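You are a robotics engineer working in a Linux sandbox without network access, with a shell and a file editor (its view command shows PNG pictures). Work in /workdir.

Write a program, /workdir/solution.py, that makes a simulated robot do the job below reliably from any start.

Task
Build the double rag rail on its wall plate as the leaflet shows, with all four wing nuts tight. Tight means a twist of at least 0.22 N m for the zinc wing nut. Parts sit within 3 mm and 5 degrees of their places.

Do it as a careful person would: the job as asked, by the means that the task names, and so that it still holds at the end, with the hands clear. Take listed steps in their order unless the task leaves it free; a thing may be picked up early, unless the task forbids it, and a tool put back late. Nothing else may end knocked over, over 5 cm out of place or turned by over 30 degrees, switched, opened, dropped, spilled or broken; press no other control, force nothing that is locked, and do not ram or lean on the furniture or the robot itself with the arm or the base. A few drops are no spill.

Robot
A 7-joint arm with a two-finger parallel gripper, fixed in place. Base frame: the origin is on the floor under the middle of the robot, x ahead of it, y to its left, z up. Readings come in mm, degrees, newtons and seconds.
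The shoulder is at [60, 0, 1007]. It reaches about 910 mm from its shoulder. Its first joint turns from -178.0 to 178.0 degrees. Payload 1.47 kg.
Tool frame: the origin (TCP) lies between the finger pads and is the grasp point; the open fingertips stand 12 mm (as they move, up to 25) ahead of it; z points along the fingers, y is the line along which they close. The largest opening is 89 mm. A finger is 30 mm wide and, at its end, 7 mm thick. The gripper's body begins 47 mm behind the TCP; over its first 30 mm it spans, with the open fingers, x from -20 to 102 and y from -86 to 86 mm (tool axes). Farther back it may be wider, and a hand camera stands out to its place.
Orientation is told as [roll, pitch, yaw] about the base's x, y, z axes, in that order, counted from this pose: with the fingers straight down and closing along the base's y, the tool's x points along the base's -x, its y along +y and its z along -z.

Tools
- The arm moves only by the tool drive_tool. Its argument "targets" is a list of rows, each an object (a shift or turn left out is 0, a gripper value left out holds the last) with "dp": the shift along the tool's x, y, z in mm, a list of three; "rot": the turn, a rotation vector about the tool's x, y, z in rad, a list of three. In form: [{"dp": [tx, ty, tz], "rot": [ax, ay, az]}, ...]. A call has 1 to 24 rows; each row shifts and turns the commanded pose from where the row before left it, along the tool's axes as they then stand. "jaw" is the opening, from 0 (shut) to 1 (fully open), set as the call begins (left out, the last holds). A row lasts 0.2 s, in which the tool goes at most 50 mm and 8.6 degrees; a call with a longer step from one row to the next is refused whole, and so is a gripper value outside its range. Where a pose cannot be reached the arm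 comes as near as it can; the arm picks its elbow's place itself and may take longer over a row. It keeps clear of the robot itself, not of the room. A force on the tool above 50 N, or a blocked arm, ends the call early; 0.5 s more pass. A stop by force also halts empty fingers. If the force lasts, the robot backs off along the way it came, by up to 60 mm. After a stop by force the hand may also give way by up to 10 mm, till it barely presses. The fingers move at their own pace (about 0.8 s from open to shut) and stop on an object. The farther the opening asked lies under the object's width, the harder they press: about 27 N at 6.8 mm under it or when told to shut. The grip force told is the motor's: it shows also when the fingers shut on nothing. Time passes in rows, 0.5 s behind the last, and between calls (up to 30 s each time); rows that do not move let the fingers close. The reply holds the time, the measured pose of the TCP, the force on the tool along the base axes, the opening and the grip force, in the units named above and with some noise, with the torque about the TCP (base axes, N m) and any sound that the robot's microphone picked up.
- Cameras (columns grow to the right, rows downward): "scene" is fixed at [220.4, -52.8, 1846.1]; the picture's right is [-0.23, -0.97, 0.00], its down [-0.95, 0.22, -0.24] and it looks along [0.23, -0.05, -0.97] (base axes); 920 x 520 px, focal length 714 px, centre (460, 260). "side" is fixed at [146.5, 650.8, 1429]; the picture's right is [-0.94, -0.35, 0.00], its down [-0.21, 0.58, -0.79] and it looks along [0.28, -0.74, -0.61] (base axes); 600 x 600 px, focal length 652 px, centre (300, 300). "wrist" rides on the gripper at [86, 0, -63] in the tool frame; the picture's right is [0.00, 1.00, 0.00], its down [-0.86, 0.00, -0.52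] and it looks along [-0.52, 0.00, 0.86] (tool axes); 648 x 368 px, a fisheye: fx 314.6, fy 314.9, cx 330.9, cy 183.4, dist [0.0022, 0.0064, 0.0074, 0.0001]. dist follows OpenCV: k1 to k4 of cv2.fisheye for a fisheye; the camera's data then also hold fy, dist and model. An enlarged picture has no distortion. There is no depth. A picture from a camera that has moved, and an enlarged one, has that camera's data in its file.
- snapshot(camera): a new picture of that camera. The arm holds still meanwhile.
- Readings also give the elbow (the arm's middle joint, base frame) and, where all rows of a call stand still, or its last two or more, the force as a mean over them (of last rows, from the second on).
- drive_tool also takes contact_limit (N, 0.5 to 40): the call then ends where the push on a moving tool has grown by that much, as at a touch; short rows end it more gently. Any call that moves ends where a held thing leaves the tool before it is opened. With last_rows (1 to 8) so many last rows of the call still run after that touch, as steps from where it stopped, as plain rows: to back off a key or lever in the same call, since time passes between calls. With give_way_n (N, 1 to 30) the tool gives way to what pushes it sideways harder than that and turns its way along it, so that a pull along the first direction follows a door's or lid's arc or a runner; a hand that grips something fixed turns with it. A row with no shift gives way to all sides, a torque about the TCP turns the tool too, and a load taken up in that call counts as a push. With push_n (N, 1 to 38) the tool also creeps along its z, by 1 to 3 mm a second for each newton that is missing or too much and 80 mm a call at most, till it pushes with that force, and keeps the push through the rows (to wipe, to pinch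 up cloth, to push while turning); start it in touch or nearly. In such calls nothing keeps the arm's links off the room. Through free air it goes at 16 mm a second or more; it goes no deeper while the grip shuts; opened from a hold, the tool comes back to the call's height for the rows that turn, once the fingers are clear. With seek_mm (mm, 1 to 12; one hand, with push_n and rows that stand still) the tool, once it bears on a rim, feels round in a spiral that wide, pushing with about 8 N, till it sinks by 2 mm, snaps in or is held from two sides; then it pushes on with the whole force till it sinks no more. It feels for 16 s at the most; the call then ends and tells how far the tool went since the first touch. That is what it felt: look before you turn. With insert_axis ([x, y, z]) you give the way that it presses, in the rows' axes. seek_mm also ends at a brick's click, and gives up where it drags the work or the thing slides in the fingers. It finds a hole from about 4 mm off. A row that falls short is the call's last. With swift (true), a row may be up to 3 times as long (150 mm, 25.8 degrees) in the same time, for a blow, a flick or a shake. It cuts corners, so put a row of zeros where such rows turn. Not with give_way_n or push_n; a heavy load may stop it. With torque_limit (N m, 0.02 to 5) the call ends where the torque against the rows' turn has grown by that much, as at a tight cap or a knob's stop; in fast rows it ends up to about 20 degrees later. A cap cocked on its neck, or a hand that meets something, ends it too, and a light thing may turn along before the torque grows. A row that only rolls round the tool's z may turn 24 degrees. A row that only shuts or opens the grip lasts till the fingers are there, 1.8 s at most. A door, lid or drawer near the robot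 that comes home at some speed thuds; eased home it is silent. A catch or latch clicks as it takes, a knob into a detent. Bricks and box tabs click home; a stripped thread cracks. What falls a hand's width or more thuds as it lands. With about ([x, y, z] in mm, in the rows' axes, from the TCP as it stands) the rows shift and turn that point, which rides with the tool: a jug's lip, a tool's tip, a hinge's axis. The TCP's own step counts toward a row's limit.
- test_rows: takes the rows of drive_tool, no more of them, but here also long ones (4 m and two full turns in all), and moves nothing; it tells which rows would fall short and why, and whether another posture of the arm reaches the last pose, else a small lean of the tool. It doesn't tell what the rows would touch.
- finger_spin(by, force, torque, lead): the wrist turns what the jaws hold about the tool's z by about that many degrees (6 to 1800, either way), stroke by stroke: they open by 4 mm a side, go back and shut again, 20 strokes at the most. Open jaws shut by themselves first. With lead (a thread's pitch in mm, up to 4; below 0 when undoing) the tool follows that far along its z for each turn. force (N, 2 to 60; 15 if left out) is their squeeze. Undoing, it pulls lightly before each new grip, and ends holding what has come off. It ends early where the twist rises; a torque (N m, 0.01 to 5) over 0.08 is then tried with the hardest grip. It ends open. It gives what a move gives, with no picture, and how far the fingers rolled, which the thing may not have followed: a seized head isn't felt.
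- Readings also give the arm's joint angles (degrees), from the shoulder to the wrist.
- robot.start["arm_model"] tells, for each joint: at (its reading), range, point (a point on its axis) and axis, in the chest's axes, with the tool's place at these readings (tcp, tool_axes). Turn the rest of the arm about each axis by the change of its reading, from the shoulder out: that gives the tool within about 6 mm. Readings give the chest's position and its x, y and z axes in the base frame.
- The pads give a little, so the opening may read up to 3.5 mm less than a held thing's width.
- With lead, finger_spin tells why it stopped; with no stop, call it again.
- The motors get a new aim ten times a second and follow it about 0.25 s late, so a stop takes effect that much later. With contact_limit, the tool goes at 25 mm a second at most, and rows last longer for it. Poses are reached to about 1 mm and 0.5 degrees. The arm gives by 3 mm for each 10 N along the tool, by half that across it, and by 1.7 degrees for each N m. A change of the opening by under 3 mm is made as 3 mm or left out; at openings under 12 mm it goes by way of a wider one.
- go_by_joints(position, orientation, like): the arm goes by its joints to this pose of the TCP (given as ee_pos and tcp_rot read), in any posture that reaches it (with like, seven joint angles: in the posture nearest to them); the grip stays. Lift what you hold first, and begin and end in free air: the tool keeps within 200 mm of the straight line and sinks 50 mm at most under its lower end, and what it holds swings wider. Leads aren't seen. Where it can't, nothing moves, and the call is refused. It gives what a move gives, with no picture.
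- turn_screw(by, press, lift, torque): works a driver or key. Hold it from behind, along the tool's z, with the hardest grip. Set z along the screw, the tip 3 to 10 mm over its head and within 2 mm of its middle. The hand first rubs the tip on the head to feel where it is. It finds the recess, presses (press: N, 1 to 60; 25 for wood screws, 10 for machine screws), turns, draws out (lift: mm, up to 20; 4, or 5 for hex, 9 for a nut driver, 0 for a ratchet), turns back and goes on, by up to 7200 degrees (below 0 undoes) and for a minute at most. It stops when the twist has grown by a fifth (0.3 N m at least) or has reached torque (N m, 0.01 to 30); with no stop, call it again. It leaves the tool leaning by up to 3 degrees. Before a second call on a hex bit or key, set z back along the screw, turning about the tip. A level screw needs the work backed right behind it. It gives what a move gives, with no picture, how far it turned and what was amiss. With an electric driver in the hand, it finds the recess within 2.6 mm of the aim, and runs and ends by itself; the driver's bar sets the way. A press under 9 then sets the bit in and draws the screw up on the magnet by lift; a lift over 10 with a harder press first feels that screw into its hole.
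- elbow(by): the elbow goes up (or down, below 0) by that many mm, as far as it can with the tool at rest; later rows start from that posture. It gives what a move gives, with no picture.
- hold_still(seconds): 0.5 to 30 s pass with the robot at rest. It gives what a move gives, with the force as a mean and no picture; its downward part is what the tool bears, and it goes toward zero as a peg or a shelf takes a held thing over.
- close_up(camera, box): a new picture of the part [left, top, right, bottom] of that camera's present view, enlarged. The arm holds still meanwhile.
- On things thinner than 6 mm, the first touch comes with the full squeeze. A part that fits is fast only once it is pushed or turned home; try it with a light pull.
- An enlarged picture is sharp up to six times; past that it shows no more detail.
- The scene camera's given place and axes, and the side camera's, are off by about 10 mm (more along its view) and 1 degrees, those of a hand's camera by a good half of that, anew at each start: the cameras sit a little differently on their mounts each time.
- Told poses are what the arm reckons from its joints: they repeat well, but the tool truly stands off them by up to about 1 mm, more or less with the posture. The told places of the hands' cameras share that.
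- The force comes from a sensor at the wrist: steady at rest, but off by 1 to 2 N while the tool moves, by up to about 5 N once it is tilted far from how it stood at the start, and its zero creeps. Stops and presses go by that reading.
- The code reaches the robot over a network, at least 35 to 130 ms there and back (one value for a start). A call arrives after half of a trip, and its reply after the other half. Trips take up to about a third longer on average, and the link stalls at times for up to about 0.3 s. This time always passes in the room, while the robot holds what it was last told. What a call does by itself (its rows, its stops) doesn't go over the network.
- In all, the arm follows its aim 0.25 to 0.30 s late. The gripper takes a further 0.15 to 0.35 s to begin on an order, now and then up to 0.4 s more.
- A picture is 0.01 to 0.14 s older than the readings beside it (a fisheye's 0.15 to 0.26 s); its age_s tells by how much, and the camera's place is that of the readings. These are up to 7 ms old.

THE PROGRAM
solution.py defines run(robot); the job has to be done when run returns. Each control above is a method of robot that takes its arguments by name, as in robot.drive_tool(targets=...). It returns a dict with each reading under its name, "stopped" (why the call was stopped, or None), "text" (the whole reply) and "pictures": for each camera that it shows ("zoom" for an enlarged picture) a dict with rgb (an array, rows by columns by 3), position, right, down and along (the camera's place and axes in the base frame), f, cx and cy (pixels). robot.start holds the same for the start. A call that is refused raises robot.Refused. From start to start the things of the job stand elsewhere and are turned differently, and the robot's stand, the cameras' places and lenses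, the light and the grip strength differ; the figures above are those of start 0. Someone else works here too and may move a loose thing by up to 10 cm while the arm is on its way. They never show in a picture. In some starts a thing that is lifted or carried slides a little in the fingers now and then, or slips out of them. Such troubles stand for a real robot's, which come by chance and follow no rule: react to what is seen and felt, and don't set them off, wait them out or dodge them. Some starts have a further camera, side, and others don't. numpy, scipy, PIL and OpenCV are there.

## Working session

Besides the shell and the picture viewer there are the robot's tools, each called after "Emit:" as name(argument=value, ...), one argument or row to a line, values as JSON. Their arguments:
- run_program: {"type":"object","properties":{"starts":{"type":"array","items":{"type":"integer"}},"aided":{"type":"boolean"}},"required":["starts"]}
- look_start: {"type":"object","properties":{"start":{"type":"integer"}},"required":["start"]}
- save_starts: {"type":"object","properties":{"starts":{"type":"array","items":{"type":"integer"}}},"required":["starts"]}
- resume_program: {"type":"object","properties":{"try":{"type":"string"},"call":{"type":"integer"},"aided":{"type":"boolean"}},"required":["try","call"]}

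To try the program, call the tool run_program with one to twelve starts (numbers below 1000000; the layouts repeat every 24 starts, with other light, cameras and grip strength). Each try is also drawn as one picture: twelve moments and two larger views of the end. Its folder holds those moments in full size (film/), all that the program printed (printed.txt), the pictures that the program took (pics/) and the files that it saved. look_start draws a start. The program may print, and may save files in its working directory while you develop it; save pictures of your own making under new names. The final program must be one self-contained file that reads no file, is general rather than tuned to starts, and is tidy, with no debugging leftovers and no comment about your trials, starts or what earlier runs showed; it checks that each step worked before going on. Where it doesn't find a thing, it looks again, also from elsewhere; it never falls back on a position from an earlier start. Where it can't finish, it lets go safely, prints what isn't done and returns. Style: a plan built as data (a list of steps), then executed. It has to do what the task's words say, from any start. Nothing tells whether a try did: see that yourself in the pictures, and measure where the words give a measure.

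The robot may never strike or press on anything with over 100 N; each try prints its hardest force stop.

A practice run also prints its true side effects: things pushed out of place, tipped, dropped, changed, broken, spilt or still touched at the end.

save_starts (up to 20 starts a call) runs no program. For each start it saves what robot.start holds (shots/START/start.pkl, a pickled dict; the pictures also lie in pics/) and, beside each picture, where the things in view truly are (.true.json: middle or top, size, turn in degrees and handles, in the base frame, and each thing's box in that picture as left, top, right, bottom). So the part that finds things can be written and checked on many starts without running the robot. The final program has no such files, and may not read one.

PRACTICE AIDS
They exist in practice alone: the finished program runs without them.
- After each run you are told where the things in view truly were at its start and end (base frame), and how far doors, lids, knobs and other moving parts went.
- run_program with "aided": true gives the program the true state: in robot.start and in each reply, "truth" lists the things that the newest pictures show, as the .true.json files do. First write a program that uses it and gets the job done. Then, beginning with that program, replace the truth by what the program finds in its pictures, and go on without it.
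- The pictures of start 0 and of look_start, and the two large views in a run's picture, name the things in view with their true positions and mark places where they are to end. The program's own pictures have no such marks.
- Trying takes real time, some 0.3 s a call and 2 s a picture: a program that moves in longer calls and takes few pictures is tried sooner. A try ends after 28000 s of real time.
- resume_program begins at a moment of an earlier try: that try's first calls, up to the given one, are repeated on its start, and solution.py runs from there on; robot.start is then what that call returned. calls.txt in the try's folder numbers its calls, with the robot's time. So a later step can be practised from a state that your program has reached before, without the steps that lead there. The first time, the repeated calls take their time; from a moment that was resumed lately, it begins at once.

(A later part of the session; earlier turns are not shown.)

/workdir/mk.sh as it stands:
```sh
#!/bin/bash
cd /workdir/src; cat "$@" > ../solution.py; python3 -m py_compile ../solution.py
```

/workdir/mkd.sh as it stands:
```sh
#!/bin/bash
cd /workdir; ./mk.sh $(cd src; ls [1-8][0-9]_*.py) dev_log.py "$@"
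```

```bash
cd /workdir/src; cat 80_build.py 85_nut.py 88_plan.py dev_log.py d_full.py d_res.py
```

```text
# ---------------------------------------------------------------------------
# Building parts in
# ---------------------------------------------------------------------------

FEELERS = [np.zeros(3)] * 2 + list(0.8 * spokes(Z, 6)[[0, 3, 1, 4, 2, 5]])     # where to aim, try after try


def seats(kind, spot):
    """The poses, in the plate's frame, in which a part sits rightly at this spot."""
    T = shift([*spot, kind.level]) @ turn(Z * (0 if kind is BAR else 90))
    return [T @ turn(Z * yaw) @ turn(X * flip) for yaw in (0, 180) for flip in (0, 180)[:1 + kind.two_sided]]


def over_studs(kind):
    """How high above its seat a part clears the studs."""
    return STUD_TOP - kind.level + kind.size[2] / 2


class Builder(Handler):
    def tool_for(self, seat, height=0.0):
        return self.scene.plate @ shift(Z * height) @ seat @ inv(self.grip)

    def release_height(self, seat):
        """How near to its seat the fingers have room to bring the held part, or None."""
        width = self.arm.opening + 1.5
        for height in np.arange(0, 8.0):
            T = self.tool_for(seat, height)
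            if min(self.scene.room([T], width), self.scene.room([T, T @ shift(-Z * 30)], width + 8)) >= -0.2:
                return height
        return None

    def seat_for_held(self, spot):
        """The seat that the held part can be brought to as it is held now, or None."""
        kind = self.held.kind
        if abs(self.grip[1, 1]) < math.cos(math.radians(4)):
            return None
        options = [(self.arm.strain(T) + abs(self.arm.polar(T)[5]) / 300, seat) for seat in seats(kind, spot)
                   for T in [self.tool_for(seat)] if T[2, 2] < -0.8]
        for seat in cheapest(options):
            if (self.release_height(seat) is not None
                    and self.can_reach(self.tool_for(seat, over_studs(kind) + 15), self.tool_for(seat))):
                return seat
        return None

    def fetch(self, kind, suits):
        """Takes a part up, and sets it down and takes it anew until suits() gives something, which it returns."""
        for _ in range(7):
            parts = sorted(self.scene.loose(kind), key=self.precedence)
            if not parts:
                raise Setback(f"no {kind.name} is to be seen")
            if self.take_one_of(parts):
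                way = suits()
                if way is not None:
                    return way
                self.find_again(self.set_down())
            else:
                self.make_room(parts[0])
        raise Setback(f"the {kind.name} does not come to lie well in the hand")

    def precedence(self, part):
        """What lies on top is taken first, and what lies right side up."""
        return -round(part.place[2] / 8) - 2 * part.upright - self.scene.parts.index(part) / 100

    def make_room(self, part):
        """Moves a loose neighbour of the part out of the way, or else the part itself."""
        skin = apply(part.pose, part.kind.skin)
        gaps = [(box_distance(skin, other.pose, other.kind.size).min(), other)
                for other in self.scene.others(part) if not other.built]
        if self.take_one_of(cheapest(pair for pair in gaps if pair[0] < 30)):
            self.find_again(self.set_down())
        else:
            self.shove(part)

    def line_up(self, seat):
        """Measures the held part and the plate from close by, and brings the part over its seat."""
        kind, along = self.held.kind, self.scene.plate[:3, 0]
        high = self.lifted(self.tool_for(seat, over_studs(kind)))
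        side = math.copysign(1, -np.dot(high[:3, 0], along) if kind is BAR else seat[0, 3])
        self.travel(high if kind is BAR else self.lifted(shift(-55 * side * along) @ high))
        if not self.sight_held():
            raise Setback(f"the {kind.name} is not to be seen in the hand")
        if not self.sight_plate(side):
            raise Setback("the wall plate is not where it was")
        self.arm.line(self.lifted(self.tool_for(seat, over_studs(kind))))
        self.arm.trim(self.tool_for(seat, over_studs(kind) + 3))

    def install(self, kind, spot):
        """Builds a block or a bar in, and sees to it that it sits rightly."""
        for part, seat in itertools.product(self.scene.loose(kind), seats(kind, spot)):
            off = inv(self.scene.plate @ seat) @ part.pose      # it may have fallen onto its seat
            if norm(off[:3, 3]) < 3 and norm(rotation_of(off)) < 4:
                part.pose, part.built = self.scene.plate @ seat, True
        if not self.scene.built_at(kind, spot):
            seat = self.fetch(kind, lambda: self.seat_for_held(spot))
            for offset in FEELERS:
                aim = shift(offset) @ seat
                self.line_up(aim)
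                short = self.lower(self.tool_for(aim, over_studs(kind) - 4), slow=8, limit=5.0)
                LOG("entered", str(self.arm.reply["contact_force"]), short, inv(self.tool_for(seat)) @ self.arm.pose)
                self.check_grip()
                if short < 0.8:
                    break
            else:
                raise Setback(f"the {kind.name} does not go over the studs")
            short = self.lower(self.tool_for(aim, self.release_height(seat) or 0.0), slow=4, limit=9.0)
            LOG("seated", f"h {self.release_height(seat)} {self.arm.reply['contact_force']}", short, inv(self.tool_for(seat)) @ self.arm.pose)
            self.let_go(3.0, built=True).pose = self.scene.plate @ seat
            self.rise(40)
        if kind is BAR:
            self.centre_bar(spot)
        else:
            self.seat_block(self.scene.built_at(kind, spot))

    def seat_block(self, part):
        """Looks whether a block lies on its seat; if that is in doubt, presses it down and feels its height."""
        kind = part.kind
        view = self.look_at(part.outline, 12, part)
        seen, score = fit(kind.shape, part.pose, [view], FINE, (1, 1, 5, 3, 3, 1))
        LOG("check", kind.name, score, inv(part.pose) @ seen, [view], kind.shape, None, seen)
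        if score > 0.62 and norm(seen[:3, 3] - part.place) < 2.2 and norm(rotation_of(seen @ inv(part.pose))) < 2.5:
            return
        top = part.place + Z * (kind.size[2] / 2 + tip_reach(0))
        tools = [upright_tool(top, heading(part.pose[:3, 0]) + yaw) for yaw in range(0, 360, 90)]
        tool = max(tools, key=lambda T: min(self.scene.room([shift(Z * 3) @ T], 0, part), 1) - 5 * self.arm.strain(T))
        self.travel(self.lifted(tool))
        self.arm.jaws(0)
        height = self.lower(shift(-Z * 4) @ tool, limit=12.0) - 4
        LOG("pressed", kind.name, height, self.arm.pose)
        self.rise()
        if height < -3:
            self.scene.parts.remove(part)
        if abs(height) > 3:
            raise Setback(f"the {kind.name} is not on its seat")

    def bar_offset(self, bar):
        """How far a built-in bar is seen off its seat, along the plate."""
        views, along = [], self.scene.plate[:3, 0]
        for x in (-CAP_X, CAP_X):
            self.go_and_face(bar.place + along * x, heading(self.scene.plate[:3, 1]), 200, 20)
            views.append(self.look_at(bar.place + along * x, 45, bar))
        seen, score = max((fit(BAR.shape, shift(along * x) @ bar.pose, views, FINE, (5, 5, 0.1, 0.05, 0.05, 3))
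                           for x in range(-27, 28, 3)), key=lambda found: found[1])
        off = (seen[:3, 3] - bar.place) @ self.scene.plate[:3, :3]
        LOG("bar", "", score, shift(off), views, BAR.shape, None, seen)
        if score < 0.9 * FAIR_FIT or abs(off[1]) > 4:
            self.scene.parts.remove(bar)
            raise Setback("the rail bar is not in its grooves")
        return off[0]

    def centre_bar(self, spot):
        """Slides a bar along its grooves until it stands out alike at both ends."""
        arm, bar = self.arm, self.scene.built_at(BAR, spot)
        if not bar:
            raise Setback("the rail bar is not in its grooves")
        for _ in range(4):
            off = self.bar_offset(bar)
            if abs(off) < 1.3:
                return
            way = self.scene.plate[:3, 0] * off
            tools = (upright_tool(bar.place + way + Z * 18, heading(way) + yaw) for yaw in (0, 180))
            tool = min(tools, key=lambda T: arm.strain(T) + abs(arm.polar(T)[5]) / 300)
            self.travel(self.lifted(tool))
            arm.jaws(27)
            arm.trim(shift(Z * 20) @ tool)
            if self.lower(tool, limit=5.0) > 2:
                raise Setback("the fingers met something beside the rail bar")
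            arm.jaws(0)
            self.lower(shift(-way) @ tool, limit=10.0)
            arm.jaws(27)
            self.rise()
        raise Setback("the rail bar does not come to the middle")


# ---------------------------------------------------------------------------
# The wing nuts
# ---------------------------------------------------------------------------

SPIN_OPENING = 46.0     # the fingers swing clear of the wings
HUB_GRIP = 17.5         # how high the TCP stands over the middle of a nut held by its hub
CAUGHT = 9.5            # a nut that stands less high over its seat has dropped onto the thread
SNUG, TIGHT = 0.12, 0.36    # N m


class Fitter(Builder):
    def nut_is_upright(self):
        return (angle_between(self.grip[:3, 2], -Z) < 5 and norm(self.grip[:2, 3]) < 2) or None

    def swing_room(self, spot):
        """The lowest and the highest heading of the camera between which to turn the nut at this spot."""
        place = apply(self.scene.plate, [*spot, NUT.level + HUB_GRIP + 2])
        angles = self.radial(place) + np.arange(-160, 161, 10)
        hand = hand_points(round(SPIN_OPENING))[0]
        costs = [self.arm.strain(T) + max(0, 40 - self.scene.over_clutter(apply(T, hand)).min()) / 25
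                 for T in (upright_tool(place, angle) for angle in angles)]
        return cheapest((max(costs[i:i + n + 1]) + np.mean(costs[i:i + n + 1]) / 10 + extra, angles[[i, i + n]])
                        for n, extra in ((18, 0), (9, 0.3)) for i in range(len(angles) - n))[0]

    def camera_heading(self):
        """Counted on from straight out, so that it does not wrap within the wrist's range."""
        return self.radial(self.arm.aim[:3, 3]) + self.arm.polar(self.arm.aim)[5]

    def screw(self, by, step, axis=None, **options):
        """Turns the tool clockwise round an upright axis, following the thread down; tells whether it got there."""
        start = self.arm.aim
        axis = start[:3, 3] if axis is None else axis
        return self.arm.drive([shift(-Z * THREAD_PITCH * angle / 360) @ turn(-Z * angle, axis) @ start
                               for angle in np.linspace(0, by, 1 + math.ceil(by / step))[1:]], **options)

    def start_nut(self, spot):
        """Sets a nut on a stud and gives it its first turn; a light pull tells that it has caught."""
        if self.scene.built_at(NUT, spot):
            return
        arm = self.arm
        low, high = self.swing_room(spot)
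        self.fetch(NUT, self.nut_is_upright)
        wings = (inv(self.scene.plate) @ upright_tool(None, high) @ self.grip)[:3, 0]
        seat = shift([*spot, NUT.level]) @ turn(Z * heading(wings))
        for offset in FEELERS:
            aim = shift(offset) @ seat
            self.line_up(aim)
            if angle_between(self.grip[:3, 2], -Z) > 10:
                break
            height = 5 + self.lower(self.tool_for(aim, 5), slow=20, limit=4.0)
            LOG("touch", f"{low:.0f} {high:.0f}", height, inv(self.scene.plate @ seat) @ arm.pose @ self.grip)
            if height < CAUGHT:
                self.screw(high - low, 8.0, (arm.aim @ self.grip)[:3, 3], torque_limit=SNUG)
            short = self.lower(shift(Z * 5) @ arm.aim, limit=3.0)
            LOG("pull", f"{arm.opening}", short, inv(self.scene.plate @ seat) @ arm.pose @ self.grip)
            self.check_grip()
            if short > 2.5:
                self.let_go(6.0, built=True)
                return
        raise Setback("the wing nut does not catch the thread")

    def sight_nut(self, nut, spot, camera_heading):
        """Looks from just above how high a nut stands on its stud and how it is turned; returns its height."""
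        seat = self.scene.plate @ shift([*spot, NUT.level])
        above = upright_tool(seat[:3, 3] + Z * (HUB_GRIP + 45), camera_heading)
        self.travel(self.lifted(above))
        self.arm.jaws(SPIN_OPENING)
        self.sight_plate(math.copysign(1, spot[0]))
        seat = self.scene.plate @ shift([*spot, NUT.level])
        view = self.look_at(seat[:3, 3] + Z * 4, 26, nut)
        guesses = [seat @ shift(Z * z) @ turn(Z * yaw) for z in (1, 4, 7) for yaw in range(0, 180, 12)]
        seen, score = search(NUT.shape, guesses, [view], 0, 10, slack=(0.4, 0.4, 4, 0.5, 0.5, 15))
        LOG("nut", "", score, inv(seat) @ seen, [view], NUT.shape, None, seen)
        if score < FAIR_FIT:
            self.scene.parts.remove(nut)
            raise Setback("the wing nut is not on its stud")
        height = seen[2, 3] - seat[2, 3]
        nut.pose = shift(seat[:3, 3] + Z * height) @ turn(Z * heading(seen[:3, 0]))
        return height

    def regrip(self, nut, low, high):
        """Swings the open fingers back and shuts them on a nut: on its hub if there is room, else on its wing tips."""
        arm, wings = self.arm, heading(nut.pose[:3, 0])
        hub, either = (high + 5 - (high + 5 - wings) % period for period in (180, 90))
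        place = nut.place * [1, 1, 0] + Z * (max(nut.place[2], self.scene.plate[2, 3] + NUT.level + 1.5) + HUB_GRIP)
        start, goal = self.camera_heading(), hub if hub > low + 30 else either
        arm.reckon()
        above = place + Z * 16 if arm.aim[2, 3] > place[2] + 16 else place
        arm.drive(straight(arm.aim, upright_tool(above, start), 15.0) + [
            upright_tool(above, angle) for angle in np.linspace(start, goal, 2 + int(abs(goal - start) / 24))[1:]])
        if above is not place:
            arm.trim(upright_tool(above, goal))
            if self.lower(upright_tool(place, goal), limit=5.0) > 2:
                raise Setback("the fingers met something beside the wing nut")
        zero = arm.reply["ft_torque"][2]
        arm.jaws(0)
        if arm.opening < 10:
            raise Setback("the fingers missed the wing nut")
        return zero

    def stroke(self, nut, low, zero, snug):
        """Turns a gripped nut on, briskly while it runs free. Returns the last twist felt."""
        arm, twist = self.arm, 0.0
        start = self.camera_heading()
        slow_until = start - 30 if snug else math.inf
        while twist < TIGHT and self.camera_heading() > low + 2:
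            if self.camera_heading() > slow_until:
                self.screw(4, 2)
            else:
                far = nut.place[2] > self.scene.plate[2, 3] + NUT.level + 2.5
                if not self.screw(self.camera_heading() - low, 24 if far else 12, torque_limit=SNUG):
                    slow_until = self.camera_heading() - 20
            twist = arm.reply["ft_torque"][2] - zero
            if twist > TIGHT:
                arm.rest()
                twist = min(twist, arm.reply["ft_torque"][2] - zero)
            if twist > SNUG:
                slow_until = self.camera_heading() - 20
            LOG("stroke", f"w {arm.opening} F {arm.reply['contact_force']} h {self.camera_heading():.0f} nut {nut.place[2] - self.scene.plate[2, 3] - NUT.level:.1f} tool {arm.pose[2, 3] - self.scene.plate[2, 3] - NUT.level - HUB_GRIP:.1f}", twist, shift(arm.pose[:3, 3] - nut.place))
        by = start - self.camera_heading()
        nut.pose = shift(-Z * THREAD_PITCH * by / 360) @ turn(-Z * by, nut.place) @ nut.pose
        return twist

    def tighten(self, spot):
        """Runs a nut down its stud and tightens it until the wrist feels twist enough."""
        if not self.scene.built_at(NUT, spot):
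            self.start_nut(spot)
        nut = self.scene.built_at(NUT, spot)
        low, high = self.swing_room(spot)
        height = self.sight_nut(nut, spot, np.clip(self.camera_heading(), low, high))
        twist = TIGHT if height < 2.0 else 0.0
        for _ in range(math.ceil((max(height, 0) + 2.5) / THREAD_PITCH * 360 / (high - low)) + 2):
            twist = self.stroke(nut, low, self.regrip(nut, low, high), twist > SNUG)
            self.arm.jaws(SPIN_OPENING)
            if twist >= TIGHT:
                break
        else:
            raise Setback("the wing nut does not come tight")
        if self.sight_nut(nut, spot, self.camera_heading()) > 3.0:
            raise Setback("the wing nut is fast, but stands too high")


# ---------------------------------------------------------------------------
# The plan
# ---------------------------------------------------------------------------

TRIES = 8
FEET = {"left": (-STUD_X, 0), "right": (STUD_X, 0)}
GROOVES = {"far": (0, GROOVE_Y), "near": (0, -GROOVE_Y)}
STUDS = {f"{row} {side}": (x, y) for side, (x, _) in FEET.items() for row, y in (("near", -STUD_Y), ("far", STUD_Y))}

PLAN = [
    ("find the wall plate and the parts", Fitter.get_bearings),
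    *((f"put on the {side} spacer block", Fitter.install, SPACER, spot) for side, spot in FEET.items()),
    *((f"put on the {side} lower saddle", Fitter.install, SADDLE, spot) for side, spot in FEET.items()),
    *((f"lay in the {row} rail bar", Fitter.install, BAR, spot) for row, spot in GROOVES.items()),
    *((f"put on the {side} upper clamp", Fitter.install, CLAMP, spot) for side, spot in FEET.items()),
    *((f"put on the {side} steel strap", Fitter.install, STRAP, spot) for side, spot in FEET.items()),
    *((f"centre the {row} rail bar", Fitter.centre_bar, spot) for row, spot in GROOVES.items()),
    *((f"screw on the {stud} wing nut", Fitter.tighten, spot) for stud, spot in STUDS.items()),
    *((f"check that the {stud} wing nut is still tight", Fitter.tighten, spot) for stud, spot in STUDS.items()),
]


def carry_out(fitter, name, action, *arguments):
    """Tries a step until it works, with a new look at the table after each setback; tells whether it did."""
    fitter.tried.clear()
    for attempt in range(TRIES):
        try:
            if attempt:
                fitter.recover()
            action(fitter, *arguments)
            return True
        except (Setback, fitter.arm.robot.Refused) as trouble:
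            print(f"Could not {name}: {trouble}.")
            LOG("!!!", f"{name}: {trouble}", 0, np.eye(4))
    return False


def run(robot):
    fitter = Fitter(robot)
    steps = list(PLAN)
    try:
        while steps and carry_out(fitter, *steps[0]):
            del steps[0]
    finally:
        fitter.stand_clear()
        print("Not done: " + "; ".join(step[0] for step in steps) + "." if steps else
              "The rag rail is built, and all four wing nuts are tight.")
import pickle, base64, time, traceback
np.set_printoptions(precision=1, suppress=True, linewidth=200)
DEV = dict(n=0, calls=0, t=0, log=open('log.txt', 'w'), pics=True)
class Counted:
    def __init__(self, robot):
        self._robot, self.start, self.Refused = robot, robot.start, robot.Refused
    def __getattr__(self, name):
        def call(**k):
            DEV['calls'] += 1
            r = getattr(self._robot, name)(**k)
            DEV['t'] = r.get('t', DEV['t'])
            if r.get('stopped') or name in ('finger_spin',) or 'heard' in r['text'] or 'sound' in r['text'] or DEV.get('verbose'):
                SAY('   call', DEV['calls'], name, {a: b for a, b in k.items() if a != 'targets'}, ' | '.join(l for l in r['text'].split('\n') if not l.startswith(('joint', 'elbow', 'chest')))[:900])
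            return r
        return call
def SAY(*a):
    print(*a, file=DEV['log'], flush=True)
def six(T):
    return f"{T[:3, 3]} {rotation_of(T)}"
def LOG(tag, name, score, T, views=(), shape=None, old=None, drawn=None):
    DEV['n'] += 1
    extra = '' if old is None else f" moved {T[:3, 3] - old[:3, 3]} {rotation_of(T @ inv(old))}"
    SAY(f"{DEV['n']:3d} c{DEV['calls']} t{DEV['t']:.0f} {tag} {name} {score:.2f} {six(T)}{extra}")
    if views and DEV['pics']:
        ims = []
        for view in views:
            im = np.clip(view.rgb * 1.2, 0, 255).astype(np.uint8).copy()
            p, _ = view.visible_edges(shape, T if drawn is None else drawn)
            for u in view.pixels(p): cv2.circle(im, (int(u[0] * 16), int(u[1] * 16)), 16, (0, 255, 255), -1, cv2.LINE_AA, 4)
            ims.append(cv2.resize(im, (int(im.shape[1] * 600 / im.shape[0]), 600), interpolation=cv2.INTER_AREA))
        cv2.imwrite(f"L{DEV['n']:03d}_{tag}.jpg", np.hstack(ims)[..., ::-1])
KINDS = {k.name: k for k in KIT}
def CHECKPOINT(B, tag):
    s = B.scene
    state = dict(calls=DEV['calls'], tag=tag, start={k: v for k, v in B.arm.robot.start.items() if k in ('chest position', 'arm_model')},
                 lens={k: (np.zeros((368, 648, 0)) if k == 'rgb' else v) for k, v in B.eye.lens.items()}, told=B.eye.told_mount, mount=B.eye.mount, aim=B.arm.aim,
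                 board=s.board, plate=s.plate, parts=[(p.kind.name, p.pose, p.built) for p in s.parts],
                 chart=s.chart.T, clutter=s.clutter.astype(np.float16), held=B.held and B.held.kind.name, grip=B.grip)
    pickle.dump(state, open(f'state_{tag}.pkl', 'wb'))
    SAY('== checkpoint', tag, 'call', DEV['calls'])
def RESTORE(cls, robot, state):
    robot.start = {**robot.start, **state['start'], 'pictures': {'wrist': state['lens']}}
    B = cls(robot)
    B.eye.told_mount, B.eye.mount, B.arm.aim, B.arm.resting = state['told'], state['mount'], state['aim'], False
    s = B.scene
    s.board, s.plate, s.parts = state['board'], state['plate'], [Part(KINDS[n], T, b) for n, T, b in state['parts']]
    s.chart, s.clutter = Chart(state['chart'], (1200, 560), 1.5), state['clutter'].astype(np.float32)
    B.held, B.grip = state['held'] and Part(KINDS[state['held']], np.eye(4)), state['grip']
    DEV['calls'] = state['calls']
    return B
_run, _carry = run, carry_out
def carry_out(fitter, name, action, *arguments):
    ok = _carry(fitter, name, action, *arguments)
    i = [s[0] for s in PLAN].index(name)
    SAY('#####', i, name, ok, 't', DEV['t'], 'cpu', round(time.process_time()))
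    if ok: CHECKPOINT(fitter, str(i))
    return ok
def run(robot):
    try:
        _run(Counted(robot))
    except Exception:
        SAY(traceback.format_exc()); print(traceback.format_exc()[-400:])
def run(robot):
    B = RESTORE(Fitter, Counted(robot), STATE)
    try:
        for step in PLAN[FIRST:LAST]:
            if not carry_out(B, *step): break
        B.stand_clear()
    except Exception:
        SAY(traceback.format_exc()); print(traceback.format_exc()[-400:])
```

```bash
cd /workdir; ./mkd.sh d_full.py; cat tmp/sum.sh tmp/ctx.sh; df -h /workdir | tail -1; du -sh runs
```

```text
#!/bin/bash
# short summary of a run's logs
for d in /workdir/runs/$1*; do echo "== $(basename $d) $(grep '#####' $d/log.txt | tail -1 | cut -c7-120) | touches $(grep ' touch ' $d/log.txt | awk '{printf "%s ", $7}')"; grep -E '!!!|Traceback|Error|pressed' $d/log.txt | sed 's/ 0.00 \[.*//' | cut -c1-170; done
#!/bin/bash
# ctx.sh RUNDIR before [max]  : log lines before each setback
sed 's/| ft_torque[^|]*//; s/| grip_force[^|]*//; s/; the commanded pose.*//; s/ 0.00 \[0. 0. 0.\] \[0. 0. 0.\]//; s/  */ /g; s/the force on the tool changed by as much as was asked/F/; s/drive_tool//; s/contact_//g' /workdir/runs/$1/log.txt | grep -v -E ' stroke |checkpoint' | grep -B$2 '!!!' | cut -c1-210 | head -${3:-60}
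/dev/vda        252G  3.2G   78G   4% /
1.6G	runs
```

Emit:
run_program(
  starts=[10,2,4,8,9,12,13,14],
)

```text
start 10: the program ran to its end; ended at 1750 s after 1249 calls; force stops 0; side effects: none; picture: runs/031_start10/film.png
truly, at the start (base frame, mm): wall plate middle [465.0, 396.0, 791.0], turned 138.0 degrees; spacer block middle [167.0, 630.0, 759.0], turned -141.0 degrees; lower saddle middle [287.0, 683.0, 756.0], turned 13.0 degrees; upper clamp middle [146.0, 487.0, 756.0], turned -35.0 degrees; steel strap middle [113.0, 555.0, 760.0], turned -45.0 degrees; rail bar middle [269.0, 251.0, 751.0], turned 134.0 degrees; spacer block middle [740.0, 142.0, 753.0], turned 166.0 degrees; lower saddle middle [593.0, 264.0, 756.0], turned -45.0 degrees; upper clamp middle [606.0, 214.0, 756.0], turned 136.0 degrees; steel strap middle [584.0, 79.0, 760.0], turned -45.0 degrees; rail bar middle [321.0, 290.0, 760.0], turned -45.0 degrees; zinc wing nut middle [357.0, 343.0, 757.0], turned -17.0 degrees; zinc wing nut middle [50.0, 566.0, 748.0], turned -147.0 degrees; zinc wing nut middle [404.0, 304.0, 757.0], turned -7.0 degrees; zinc wing nut middle [500.0, 51.0, 750.0], turned 132.0 degrees
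truly, at the end (base frame, mm): wall plate middle [465.0, 395.0, 791.0], turned 138.0 degrees; spacer block middle [385.0, 470.0, 780.0], turned 138.0 degrees; lower saddle middle [385.0, 469.0, 797.0], turned -43.0 degrees; upper clamp middle [547.0, 322.0, 812.0], turned -42.0 degrees; steel strap middle [547.0, 321.0, 822.0], turned -42.0 degrees; rail bar middle [451.0, 382.0, 805.0], turned -42.0 degrees; spacer block middle [548.0, 321.0, 780.0], turned -42.0 degrees; lower saddle middle [547.0, 322.0, 797.0], turned -42.0 degrees; upper clamp middle [385.0, 469.0, 812.0], turned 138.0 degrees; steel strap middle [385.0, 469.0, 822.0], turned -43.0 degrees; rail bar middle [479.0, 410.0, 805.0], turned 138.0 degrees; zinc wing nut middle [413.0, 501.0, 834.0], turned 72.0 degrees; zinc wing nut middle [575.0, 353.0, 834.0], turned 40.0 degrees; zinc wing nut middle [355.0, 438.0, 834.0], turned 70.0 degrees; zinc wing nut middle [517.0, 289.0, 834.0], turned 38.0 degrees; rail board middle [400.0, 367.0, 749.0], turned -45.0 degrees
Could not put on the right steel strap: the arm did not get through: stopped in row 6: the held thing left the tool; the commanded pose is now the measured one.
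Could not screw on the far right wing nut: the wing nut slipped out of the fingers.
The rag rail is built, and all four wing nuts are tight.

start 2: the program ran to its end; ended at 833 s after 644 calls; force stops 0; side effects: none; picture: runs/031_start2/film.png
truly, at the start (base frame, mm): wall plate middle [460.0, -70.0, 791.0], turned -90.0 degrees; spacer block middle [279.0, 169.0, 759.0], turned -5.0 degrees; lower saddle middle [503.0, 145.0, 756.0], turned -79.0 degrees; upper clamp middle [390.0, 325.0, 747.0], turned 90.0 degrees; steel strap middle [328.0, 265.0, 760.0], turned -90.0 degrees; rail bar middle [348.0, -70.0, 760.0], turned -90.0 degrees; spacer block middle [236.0, -271.0, 755.0], turned -8.0 degrees; lower saddle middle [465.0, -280.0, 756.0], turned -90.0 degrees; upper clamp middle [488.0, -395.0, 756.0], turned -127.0 degrees; steel strap middle [328.0, -405.0, 760.0], turned -90.0 degrees; rail bar middle [290.0, -70.0, 760.0], turned -90.0 degrees; zinc wing nut middle [483.0, 313.0, 751.0], turned -127.0 degrees; zinc wing nut middle [469.0, 252.0, 757.0], turned -42.0 degrees; zinc wing nut middle [544.0, -271.0, 757.0], turned 89.0 degrees; zinc wing nut middle [318.0, -349.0, 757.0], turned 81.0 degrees
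truly, at the end (base frame, mm): wall plate middle [460.0, -70.0, 791.0], turned -90.0 degrees; spacer block middle [461.0, 39.0, 780.0], turned -90.0 degrees; lower saddle middle [460.0, -179.0, 797.0], turned -90.0 degrees; upper clamp middle [461.0, -180.0, 813.0], turned 90.0 degrees; steel strap middle [461.0, 40.0, 822.0], turned -90.0 degrees; rail bar middle [440.0, -69.0, 805.0], turned -90.0 degrees; spacer block middle [461.0, -181.0, 780.0], turned 90.0 degrees; lower saddle middle [460.0, 39.0, 797.0], turned -90.0 degrees; upper clamp middle [460.0, 41.0, 813.0], turned -90.0 degrees; steel strap middle [328.0, -405.0, 760.0], turned -90.0 degrees; rail bar middle [480.0, -70.0, 805.0], turned -90.0 degrees; zinc wing nut middle [483.0, 313.0, 751.0], turned -127.0 degrees; zinc wing nut middle [469.0, 252.0, 757.0], turned -42.0 degrees; zinc wing nut middle [544.0, -271.0, 757.0], turned 89.0 degrees; zinc wing nut middle [318.0, -349.0, 757.0], turned 81.0 degrees; rail board middle [400.0, -70.0, 749.0], turned -90.0 degrees
Could not put on the left upper clamp: the fingers met something beside the upper clamp.
Could not put on the right steel strap: no steel strap is to be seen.
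Could not put on the right steel strap: no steel strap is to be seen.
Could not put on the right steel strap: no steel strap is to be seen.
Could not put on the right steel strap: no steel strap is to be seen.
Could not put on the right steel strap: no steel strap is to be seen.
Could not put on the right steel strap: no steel strap is to be seen.
Could not put on the right steel strap: no steel strap is to be seen.
Could not put on the right steel strap: no steel strap is to be seen.
Not done: put on the right steel strap; centre the far rail bar; centre the near rail bar; screw on the near left wing nut; screw on the far left wing nut; screw on the near right wing nut; screw on the far right wing nut; check that the near left wing nut is still tight; check that the far left wing nut is still tight; check that the near right wing nut is still tight; check that the far right wing nut is still tight.

start 4: the program ran to its end; ended at 1739 s after 1221 calls; force stops 0; side effects: none; picture: runs/031_start4/film.png
truly, at the start (base frame, mm): wall plate middle [445.0, 417.0, 791.0], turned -45.0 degrees; spacer block middle [150.0, 677.0, 757.0], turned 40.0 degrees; lower saddle middle [93.0, 607.0, 753.0], turned -46.0 degrees; upper clamp middle [280.0, 726.0, 754.0], turned -98.0 degrees; steel strap middle [115.0, 561.0, 760.0], turned -45.0 degrees; rail bar middle [366.0, 338.0, 760.0], turned -45.0 degrees; spacer block middle [643.0, 199.0, 759.0], turned 65.0 degrees; lower saddle middle [598.0, 272.0, 756.0], turned -45.0 degrees; upper clamp middle [748.0, 171.0, 752.0], turned -46.0 degrees; steel strap middle [589.0, 87.0, 760.0], turned -45.0 degrees; rail bar middle [325.0, 297.0, 760.0], turned -45.0 degrees; zinc wing nut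 middle [67.0, 482.0, 748.0], turned -80.0 degrees; zinc wing nut middle [152.0, 447.0, 757.0], turned 172.0 degrees; zinc wing nut middle [448.0, 176.0, 757.0], turned 22.0 degrees; zinc wing nut middle [445.0, 102.0, 748.0], turned 79.0 degrees; rail board middle [403.0, 375.0, 749.0], turned -45.0 degrees
truly, at the end (base frame, mm): wall plate middle [446.0, 417.0, 791.0], turned -45.0 degrees; spacer block middle [524.0, 338.0, 780.0], turned -45.0 degrees; lower saddle middle [523.0, 338.0, 797.0], turned -45.0 degrees; upper clamp middle [368.0, 495.0, 812.0], turned -45.0 degrees; steel strap middle [524.0, 339.0, 822.0], turned -46.0 degrees; rail bar middle [460.0, 430.0, 805.0], turned -45.0 degrees; spacer block middle [369.0, 496.0, 780.0], turned 135.0 degrees; lower saddle middle [368.0, 495.0, 797.0], turned -45.0 degrees; upper clamp middle [523.0, 338.0, 812.0], turned -45.0 degrees; steel strap middle [369.0, 496.0, 822.0], turned -45.0 degrees; rail bar middle [431.0, 403.0, 805.0], turned -45.0 degrees; zinc wing nut middle [492.0, 308.0, 834.0], turned 44.0 degrees; zinc wing nut middle [338.0, 465.0, 834.0], turned 67.0 degrees; zinc wing nut middle [399.0, 526.0, 834.0], turned 66.0 degrees; zinc wing nut middle [554.0, 369.0, 834.0], turned -136.0 degrees; rag rail leaflet middle [589.0, 584.0, 873.0], turned -43.0 degrees
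Could not screw on the near right wing nut: the arm did not get through: stopped in row 4: the held thing left the tool; the commanded pose is now the measured one.
The rag rail is built, and all four wing nuts are tight.

start 8: the program ran to its end; ended at 2158 s after 1362 calls; force stops 0; side effects: none; picture: runs/031_start8/film.png
truly, at the start (base frame, mm): wall plate middle [510.0, -70.0, 791.0], turned -90.0 degrees; spacer block middle [539.0, 158.0, 759.0], turned 90.0 degrees; lower saddle middle [515.0, 202.0, 756.0], turned -90.0 degrees; upper clamp middle [613.0, 251.0, 747.0], turned -5.0 degrees; steel strap middle [378.0, 265.0, 760.0], turned -90.0 degrees; rail bar middle [398.0, -70.0, 760.0], turned -90.0 degrees; spacer block middle [515.0, -462.0, 756.0], turned -111.0 degrees; lower saddle middle [317.0, -334.0, 756.0], turned 87.0 degrees; upper clamp middle [337.0, -262.0, 756.0], turned 89.0 degrees; steel strap middle [378.0, -405.0, 760.0], turned -90.0 degrees; rail bar middle [340.0, -70.0, 760.0], turned -90.0 degrees; zinc wing nut middle [392.0, 324.0, 748.0], turned -168.0 degrees; zinc wing nut middle [285.0, 133.0, 748.0], turned 111.0 degrees; zinc wing nut middle [607.0, -12.0, 748.0], turned 111.0 degrees; zinc wing nut middle [524.0, -364.0, 757.0], turned -155.0 degrees; rail board middle [450.0, -70.0, 749.0], turned -90.0 degrees
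truly, at the end (base frame, mm): wall plate middle [509.0, -70.0, 791.0], turned -90.0 degrees; spacer block middle [509.0, 41.0, 780.0], turned 90.0 degrees; lower saddle middle [510.0, -180.0, 797.0], turned -90.0 degrees; upper clamp middle [510.0, -180.0, 812.0], turned -90.0 degrees; steel strap middle [510.0, -180.0, 822.0], turned -90.0 degrees; rail bar middle [530.0, -70.0, 805.0], turned -90.0 degrees; spacer block middle [510.0, -179.0, 780.0], turned -90.0 degrees; lower saddle middle [510.0, 41.0, 797.0], turned 90.0 degrees; upper clamp middle [509.0, 40.0, 812.0], turned 90.0 degrees; steel strap middle [510.0, 39.0, 822.0], turned -90.0 degrees; rail bar middle [490.0, -70.0, 805.0], turned -90.0 degrees; zinc wing nut middle [552.0, 40.0, 834.0], turned -161.0 degrees; zinc wing nut middle [466.0, -180.0, 834.0], turned -40.0 degrees; zinc wing nut middle [620.0, 32.0, 747.0], turned 135.0 degrees; zinc wing nut middle [466.0, 40.0, 834.0], turned -156.0 degrees; rail board middle [450.0, -70.0, 749.0], turned -90.0 degrees
Could not screw on the far left wing nut: the wing nut is not to be seen in the hand.
Could not screw on the far right wing nut: there is no way to take the wing nut.
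Could not screw on the far right wing nut: there is no way to take the wing nut.
Could not screw on the far right wing nut: there is no way to take the wing nut.
Could not screw on the far right wing nut: there is no way to take the wing nut.
Could not screw on the far right wing nut: there is no way to take the wing nut.
Could not screw on the far right wing nut: there is no way to take the wing nut.
Could not screw on the far right wing nut: there is no way to take the wing nut.
Could not screw on the far right wing nut: there is no way to take the wing nut.
Not done: screw on the far right wing nut; check that the near left wing nut is still tight; check that the far left wing nut is still tight; check that the near right wing nut is still tight; check that the far right wing nut is still tight.

start 9: the program ran to its end; ended at 1927 s after 1336 calls; force stops 0; side effects: none; picture: runs/031_start9/film.png
truly, at the start (base frame, mm): wall plate middle [410.0, 382.0, 791.0], turned -45.0 degrees; spacer block middle [265.0, 534.0, 759.0], turned -45.0 degrees; lower saddle middle [117.0, 404.0, 756.0], turned 145.0 degrees; upper clamp middle [147.0, 661.0, 755.0], turned -156.0 degrees; steel strap middle [80.0, 525.0, 760.0], turned -45.0 degrees; rail bar middle [331.0, 303.0, 760.0], turned -45.0 degrees; spacer block middle [713.0, 158.0, 759.0], turned 38.0 degrees; lower saddle middle [492.0, 182.0, 756.0], turned 134.0 degrees; upper clamp middle [606.0, 193.0, 756.0], turned -45.0 degrees; steel strap middle [554.0, 52.0, 760.0], turned -45.0 degrees; rail bar middle [290.0, 262.0, 760.0], turned -45.0 degrees; zinc wing nut middle [14.0, 545.0, 748.0], turned 129.0 degrees; zinc wing nut middle [78.0, 592.0, 748.0], turned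 25.0 degrees; zinc wing nut middle [634.0, 68.0, 748.0], turned -162.0 degrees; zinc wing nut middle [537.0, 124.0, 757.0], turned -172.0 degrees; rail board middle [368.0, 339.0, 749.0], turned -45.0 degrees
truly, at the end (base frame, mm): wall plate middle [409.0, 381.0, 791.0], turned -45.0 degrees; spacer block middle [487.0, 304.0, 780.0], turned -45.0 degrees; lower saddle middle [331.0, 460.0, 797.0], turned 135.0 degrees; upper clamp middle [487.0, 303.0, 812.0], turned 135.0 degrees; steel strap middle [488.0, 304.0, 822.0], turned -45.0 degrees; rail bar middle [424.0, 395.0, 805.0], turned -45.0 degrees; spacer block middle [332.0, 459.0, 780.0], turned 135.0 degrees; lower saddle middle [486.0, 304.0, 797.0], turned 135.0 degrees; upper clamp middle [332.0, 459.0, 812.0], turned -45.0 degrees; steel strap middle [332.0, 459.0, 822.0], turned -45.0 degrees; rail bar middle [396.0, 367.0, 805.0], turned -45.0 degrees; zinc wing nut middle [457.0, 273.0, 834.0], turned 26.0 degrees; zinc wing nut middle [518.0, 334.0, 834.0], turned 47.0 degrees; zinc wing nut middle [362.0, 489.0, 834.0], turned 67.0 degrees; zinc wing nut middle [301.0, 428.0, 834.0], turned -109.0 degrees; rail board middle [368.0, 339.0, 749.0], turned -45.0 degrees
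Could not screw on the far left wing nut: the wing nut does not come to lie well in the hand.
Could not screw on the far right wing nut: the wing nut slipped out of the fingers.
The rag rail is built, and all four wing nuts are tight.

start 12: the program ran to its end; ended at 775 s after 599 calls; force stops 0; side effects: none; picture: runs/031_start12/film.png
truly, at the start (base frame, mm): wall plate middle [545.0, 230.0, 791.0], turned -45.0 degrees; spacer block middle [401.0, 383.0, 759.0], turned -45.0 degrees; lower saddle middle [280.0, 296.0, 756.0], turned 39.0 degrees; upper clamp middle [360.0, 509.0, 756.0], turned -26.0 degrees; steel strap middle [215.0, 375.0, 760.0], turned -45.0 degrees; rail bar middle [466.0, 151.0, 760.0], turned -45.0 degrees; spacer block middle [824.0, -7.0, 759.0], turned 47.0 degrees; lower saddle middle [721.0, 118.0, 756.0], turned -25.0 degrees; upper clamp middle [740.0, 41.0, 756.0], turned -45.0 degrees; steel strap middle [687.0, -101.0, 760.0], turned -45.0 degrees; rail bar middle [424.0, 110.0, 760.0], turned -45.0 degrees; zinc wing nut middle [206.0, 446.0, 748.0], turned 60.0 degrees; zinc wing nut middle [270.0, 508.0, 748.0], turned -169.0 degrees; zinc wing nut middle [663.0, -11.0, 757.0], turned -75.0 degrees; zinc wing nut middle [581.0, -115.0, 748.0], turned 6.0 degrees; rail board middle [503.0, 188.0, 749.0], turned -45.0 degrees
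truly, at the end (base frame, mm): wall plate middle [545.0, 230.0, 791.0], turned -45.0 degrees; spacer block middle [469.0, 308.0, 780.0], turned -45.0 degrees; lower saddle middle [622.0, 151.0, 797.0], turned -46.0 degrees; upper clamp middle [622.0, 152.0, 813.0], turned -46.0 degrees; steel strap middle [215.0, 375.0, 760.0], turned -45.0 degrees; rail bar middle [559.0, 245.0, 805.0], turned -46.0 degrees; spacer block middle [623.0, 151.0, 780.0], turned 135.0 degrees; lower saddle middle [468.0, 308.0, 797.0], turned -45.0 degrees; upper clamp middle [468.0, 308.0, 813.0], turned -45.0 degrees; steel strap middle [469.0, 309.0, 822.0], turned -45.0 degrees; rail bar middle [529.0, 218.0, 805.0], turned -46.0 degrees; zinc wing nut middle [206.0, 446.0, 748.0], turned 60.0 degrees; zinc wing nut middle [270.0, 508.0, 748.0], turned -169.0 degrees; zinc wing nut middle [663.0, -11.0, 757.0], turned -75.0 degrees; zinc wing nut middle [581.0, -115.0, 748.0], turned 6.0 degrees; rail board middle [503.0, 188.0, 749.0], turned -45.0 degrees
Could not put on the right steel strap: no steel strap is to be seen.
Could not put on the right steel strap: no steel strap is to be seen.
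Could not put on the right steel strap: no steel strap is to be seen.
Could not put on the right steel strap: no steel strap is to be seen.
Could not put on the right steel strap: no steel strap is to be seen.
Could not put on the right steel strap: no steel strap is to be seen.
Could not put on the right steel strap: no steel strap is to be seen.
Could not put on the right steel strap: no steel strap is to be seen.
Not done: put on the right steel strap; centre the far rail bar; centre the near rail bar; screw on the near left wing nut; screw on the far left wing nut; screw on the near right wing nut; screw on the far right wing nut; check that the near left wing nut is still tight; check that the far left wing nut is still tight; check that the near right wing nut is still tight; check that the far right wing nut is still tight.

start 13: the program ran to its end; ended at 2386 s after 1551 calls; force stops 0; side effects: none; picture: runs/031_start13/film.png
truly, at the start (base frame, mm): wall plate middle [510.0, -70.0, 791.0], turned -90.0 degrees; spacer block middle [515.0, 140.0, 759.0], turned -90.0 degrees; lower saddle middle [437.0, 214.0, 756.0], turned 78.0 degrees; upper clamp middle [301.0, 171.0, 756.0], turned 131.0 degrees; steel strap middle [378.0, 265.0, 760.0], turned -90.0 degrees; rail bar middle [291.0, -45.0, 756.0], turned 84.0 degrees; spacer block middle [549.0, -450.0, 758.0], turned 75.0 degrees; lower saddle middle [515.0, -280.0, 756.0], turned -90.0 degrees; upper clamp middle [515.0, -342.0, 756.0], turned -90.0 degrees; steel strap middle [378.0, -405.0, 760.0], turned -90.0 degrees; rail bar middle [340.0, -70.0, 760.0], turned -90.0 degrees; zinc wing nut middle [602.0, 171.0, 748.0], turned -103.0 degrees; zinc wing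 nut middle [411.0, 16.0, 757.0], turned 58.0 degrees; zinc wing nut middle [335.0, -363.0, 757.0], turned -167.0 degrees; zinc wing nut middle [357.0, -460.0, 748.0], turned 169.0 degrees; rail board middle [450.0, -70.0, 749.0], turned -90.0 degrees
truly, at the end (base frame, mm): wall plate middle [509.0, -69.0, 791.0], turned -91.0 degrees; spacer block middle [509.0, -178.0, 780.0], turned -90.0 degrees; lower saddle middle [507.0, -179.0, 797.0], turned 89.0 degrees; upper clamp middle [507.0, -180.0, 812.0], turned 90.0 degrees; steel strap middle [509.0, -180.0, 822.0], turned -90.0 degrees; rail bar middle [489.0, -68.0, 805.0], turned 89.0 degrees; spacer block middle [511.0, 42.0, 780.0], turned 89.0 degrees; lower saddle middle [510.0, 41.0, 797.0], turned -91.0 degrees; upper clamp middle [510.0, 41.0, 812.0], turned -90.0 degrees; steel strap middle [511.0, 41.0, 822.0], turned -90.0 degrees; rail bar middle [529.0, -68.0, 805.0], turned -91.0 degrees; zinc wing nut middle [465.0, -178.0, 834.0], turned -14.0 degrees; zinc wing nut middle [553.0, 41.0, 834.0], turned -7.0 degrees; zinc wing nut middle [467.0, 42.0, 834.0], turned -166.0 degrees; zinc wing nut middle [551.0, -179.0, 834.0], turned 168.0 degrees; rail board middle [449.0, -70.0, 749.0], turned -90.0 degrees
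Could not screw on the far left wing nut: the wing nut does not come to lie well in the hand.
Could not screw on the far left wing nut: the fingers missed the wing nut.
Could not screw on the near right wing nut: the wing nut slipped out of the fingers.
The rag rail is built, and all four wing nuts are tight.

start 14: the program ran to its end; ended at 1437 s after 1021 calls; force stops 4, the hardest at 129 N; side effects: none; picture: runs/031_start14/film.png
truly, at the start (base frame, mm): wall plate middle [445.0, 344.0, 791.0], turned -47.0 degrees; spacer block middle [244.0, 647.0, 759.0], turned -37.0 degrees; lower saddle middle [313.0, 621.0, 755.0], turned -26.0 degrees; upper clamp middle [151.0, 605.0, 753.0], turned -137.0 degrees; steel strap middle [119.0, 497.0, 760.0], turned -47.0 degrees; rail bar middle [364.0, 267.0, 760.0], turned -47.0 degrees; spacer block middle [692.0, 40.0, 757.0], turned -139.0 degrees; lower saddle middle [600.0, 174.0, 756.0], turned 131.0 degrees; upper clamp middle [636.0, 150.0, 756.0], turned -47.0 degrees; steel strap middle [580.0, 10.0, 760.0], turned -47.0 degrees; rail bar middle [322.0, 227.0, 760.0], turned -47.0 degrees; zinc wing nut middle [151.0, 404.0, 757.0], turned 75.0 degrees; zinc wing nut middle [115.0, 375.0, 748.0], turned -38.0 degrees; zinc wing nut middle [447.0, 103.0, 757.0], turned 120.0 degrees; zinc wing nut middle [433.0, 63.0, 757.0], turned 151.0 degrees; rail board middle [402.0, 303.0, 749.0], turned -47.0 degrees
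truly, at the end (base frame, mm): wall plate middle [411.0, 186.0, 796.0], turned -59.0 degrees; spacer block middle [469.0, 92.0, 787.0], turned -59.0 degrees; lower saddle middle [468.0, 92.0, 804.0], turned -59.0 degrees; upper clamp middle [468.0, 91.0, 819.0], turned 121.0 degrees; steel strap middle [466.0, 92.0, 829.0], turned -60.0 degrees; rail bar middle [428.0, 197.0, 809.0], turned -59.0 degrees; spacer block middle [355.0, 281.0, 781.0], turned -59.0 degrees; lower saddle middle [355.0, 281.0, 799.0], turned 121.0 degrees; upper clamp middle [356.0, 280.0, 814.0], turned -59.0 degrees; steel strap middle [356.0, 281.0, 823.0], turned -59.0 degrees; rail bar middle [393.0, 177.0, 809.0], turned -59.0 degrees; zinc wing nut middle [391.0, 303.0, 835.0], turned 49.0 degrees; zinc wing nut middle [504.0, 114.0, 847.0], turned 61.0 degrees; zinc wing nut middle [430.0, 70.0, 840.0], turned -149.0 degrees; zinc wing nut middle [317.0, 259.0, 835.0], turned 53.0 degrees; rail board middle [402.0, 303.0, 749.0], turned -47.0 degrees
Could not screw on the far right wing nut: the wing nut is not to be seen in the hand.
Could not screw on the far right wing nut: the arm did not get through: stopped in row 3: the force on the tool passed its limit at 116 N (the readings are from after the stop); the commanded pose is now the measured one.
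Could not screw on the far right wing nut: the arm did not get through: stopped in row 3: the force on the tool passed its limit at 61 N (the readings are from after the stop); the commanded pose is now the measured one.
Could not screw on the far right wing nut: there is no place to set the wing nut down.
Could not screw on the far right wing nut: there is no place to set the wing nut down.
Could not screw on the far right wing nut: there is no place to set the wing nut down.
Could not screw on the far right wing nut: there is no place to set the wing nut down.
Could not screw on the far right wing nut: the arm did not get through: stopped in row 3: the force on the tool passed its limit at 129 N (the readings are from after the stop); the commanded pose is now the measured one.
Not done: screw on the far right wing nut; check that the near left wing nut is still tight; check that the far left wing nut is still tight; check that the near right wing nut is still tight; check that the far right wing nut is still tight.
```

```bash
cd /workdir; tmp/sum.sh 031; grep -n -E 'strap' runs/031_start2/log.txt | cut -c1-200 | head -40
```

```text
== 031_start10 20 check that the far right wing nut is still tight True t 1746.2 cpu 122 | touches 8.34 8.01 7.93 8.15 
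103 c466 t600 !!! put on the right steel strap: the arm did not get through: stopped in row 6: the held thing left the tool; the commanded pose is now the measured one
253 c956 t1348 !!! screw on the far right wing nut: the wing nut slipped out of the fingers
== 031_start12 10 put on the right steel strap False t 770.1 cpu 77 | touches 
 92 c430 t564 !!! put on the right steel strap: no steel strap is to be seen
 94 c453 t590 !!! put on the right steel strap: no steel strap is to be seen
 98 c477 t623 !!! put on the right steel strap: no steel strap is to be seen
100 c500 t650 !!! put on the right steel strap: no steel strap is to be seen
104 c525 t683 !!! put on the right steel strap: no steel strap is to be seen
106 c547 t711 !!! put on the right steel strap: no steel strap is to be seen
108 c571 t739 !!! put on the right steel strap: no steel strap is to be seen
112 c596 t770 !!! put on the right steel strap: no steel strap is to be seen
== 031_start13 20 check that the far right wing nut is still tight True t 2382.1 cpu 246 | touches 8.34 8.88 7.85 7.86 8.12 
198 c814 t1186 !!! screw on the far left wing nut: the wing nut does not come to lie well in the hand
210 c872 t1282 !!! screw on the far left wing nut: the fingers missed the wing nut
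260 c1057 t1602 !!! screw on the near right wing nut: the wing nut slipped out of the fingers
== 031_start14 16 screw on the far right wing nut False t 1423.0 cpu 103 | touches 8.26 7.56 7.87 5.00 
258 c979 t1396 !!! screw on the far right wing nut: the wing nut is not to be seen in the hand
261 c985 t1405 !!! screw on the far right wing nut: the arm did not get through: stopped in row 3: the force on the tool passed its limit at 116 N (the readings are from 
264 c991 t1410 !!! screw on the far right wing nut: the arm did not get through: stopped in row 3: the force on the tool passed its limit at 61 N (the readings are from a
266 c995 t1413 !!! screw on the far right wing nut: there is no place to set the wing nut down
268 c998 t1415 !!! screw on the far right wing nut: there is no place to set the wing nut down
270 c1001 t1417 !!! screw on the far right wing nut: there is no place to set the wing nut down
272 c1004 t1419 !!! screw on the far right wing nut: there is no place to set the wing nut down
275 c1009 t1423 !!! screw on the far right wing nut: the arm did not get through: stopped in row 3: the force on the tool passed its limit at 129 N (the readings are from
== 031_start2 10 put on the right steel strap False t 826.6 cpu 84 | touches 
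 69 c356 t470 !!! put on the left upper clamp: the fingers met something beside the upper clamp
 99 c473 t619 !!! put on the right steel strap: no steel strap is to be seen
101 c497 t646 !!! put on the right steel strap: no steel strap is to be seen
103 c520 t675 !!! put on the right steel strap: no steel strap is to be seen
105 c545 t708 !!! put on the right steel strap: no steel strap is to be seen
107 c569 t737 !!! put on the right steel strap: no steel strap is to be seen
109 c592 t766 !!! put on the right steel strap: no steel strap is to be seen
111 c617 t798 !!! put on the right steel strap: no steel strap is to be seen
113 c641 t827 !!! put on the right steel strap: no steel strap is to be seen
== 031_start4 20 check that the far right wing nut is still tight True t 1735.2 cpu 129 | touches 8.20 7.90 7.93 7.80 
215 c831 t1160 !!! screw on the near right wing nut: the arm did not get through: stopped in row 4: the held thing left the tool; the commanded pose is now the measured o
== 031_start8 16 screw on the far right wing nut False t 2134.6 cpu 454 | touches 8.37 9.07 7.80 9.71 8.06 
161 c678 t908 !!! screw on the far left wing nut: the wing nut is not to be seen in the hand
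296 c1188 t1798 !!! screw on the far right wing nut: there is no way to take the wing nut
298 c1212 t1852 !!! screw on the far right wing nut: there is no way to take the wing nut
300 c1235 t1897 !!! screw on the far right wing nut: there is no way to take the wing nut
303 c1267 t1953 !!! screw on the far right wing nut: there is no way to take the wing nut
305 c1289 t1998 !!! screw on the far right wing nut: there is no way to take the wing nut
307 c1312 t2044 !!! screw on the far right wing nut: there is no way to take the wing nut
309 c1336 t2090 !!! screw on the far right wing nut: there is no way to take the wing nut
311 c1359 t2135 !!! screw on the far right wing nut: there is no way to take the wing nut
== 031_start9 20 check that the far right wing nut is still tight True t 1923.5 cpu 176 | touches 8.40 8.18 7.80 7.87 
195 c784 t1072 !!! screw on the far left wing nut: the wing nut does not come to lie well in the hand
274 c1048 t1520 !!! screw on the far right wing nut: the wing nut slipped out of the fingers
9:  9 c105 t125 examine steel strap 0.70 [327.9 264.4 759.4] [ 0.9 -0.3 -0.1]
112: 91 c451 t592 hover steel strap 0.75 [327.3 264.5 759.3] [ 0.3 -0.9 -0.2] moved [-0.6  0.1 -0.1] [-0.6 -0.6 -0.1]
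114: 93 c458 t603 held steel strap 0.76 [-0.   0.1 19.7] [178.3   0.    0.7] moved [ 0.1  0.1 -0.1] [-0.9 -1.1 -0.1]
115: 94 c462 t607 held steel strap 0.75 [-0.1  0.1 19.9] [178.5   0.1   0.9] moved [-0.1 -0.   0.2] [ 0.2 -0.1  0.1]
119: 98 c473 t619 check steel strap 0.85 [-0.2  0.  -0.9] [-0.   0.1  0.1]
120:##### 9 put on the left steel strap True t 619.2 cpu 42
122: 99 c473 t619 !!! put on the right steel strap: no steel strap is to be seen 0.00 [0. 0. 0.] [0. 0. 0.]
124:101 c497 t646 !!! put on the right steel strap: no steel strap is to be seen 0.00 [0. 0. 0.] [0. 0. 0.]
126:103 c520 t675 !!! put on the right steel strap: no steel strap is to be seen 0.00 [0. 0. 0.] [0. 0. 0.]
128:105 c545 t708 !!! put on the right steel strap: no steel strap is to be seen 0.00 [0. 0. 0.] [0. 0. 0.]
130:107 c569 t737 !!! put on the right steel strap: no steel strap is to be seen 0.00 [0. 0. 0.] [0. 0. 0.]
132:109 c592 t766 !!! put on the right steel strap: no steel strap is to be seen 0.00 [0. 0. 0.] [0. 0. 0.]
134:111 c617 t798 !!! put on the right steel strap: no steel strap is to be seen 0.00 [0. 0. 0.] [0. 0. 0.]
136:113 c641 t827 !!! put on the right steel strap: no steel strap is to be seen 0.00 [0. 0. 0.] [0. 0. 0.]
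137:##### 10 put on the right steel strap False t 826.6 cpu 84
```

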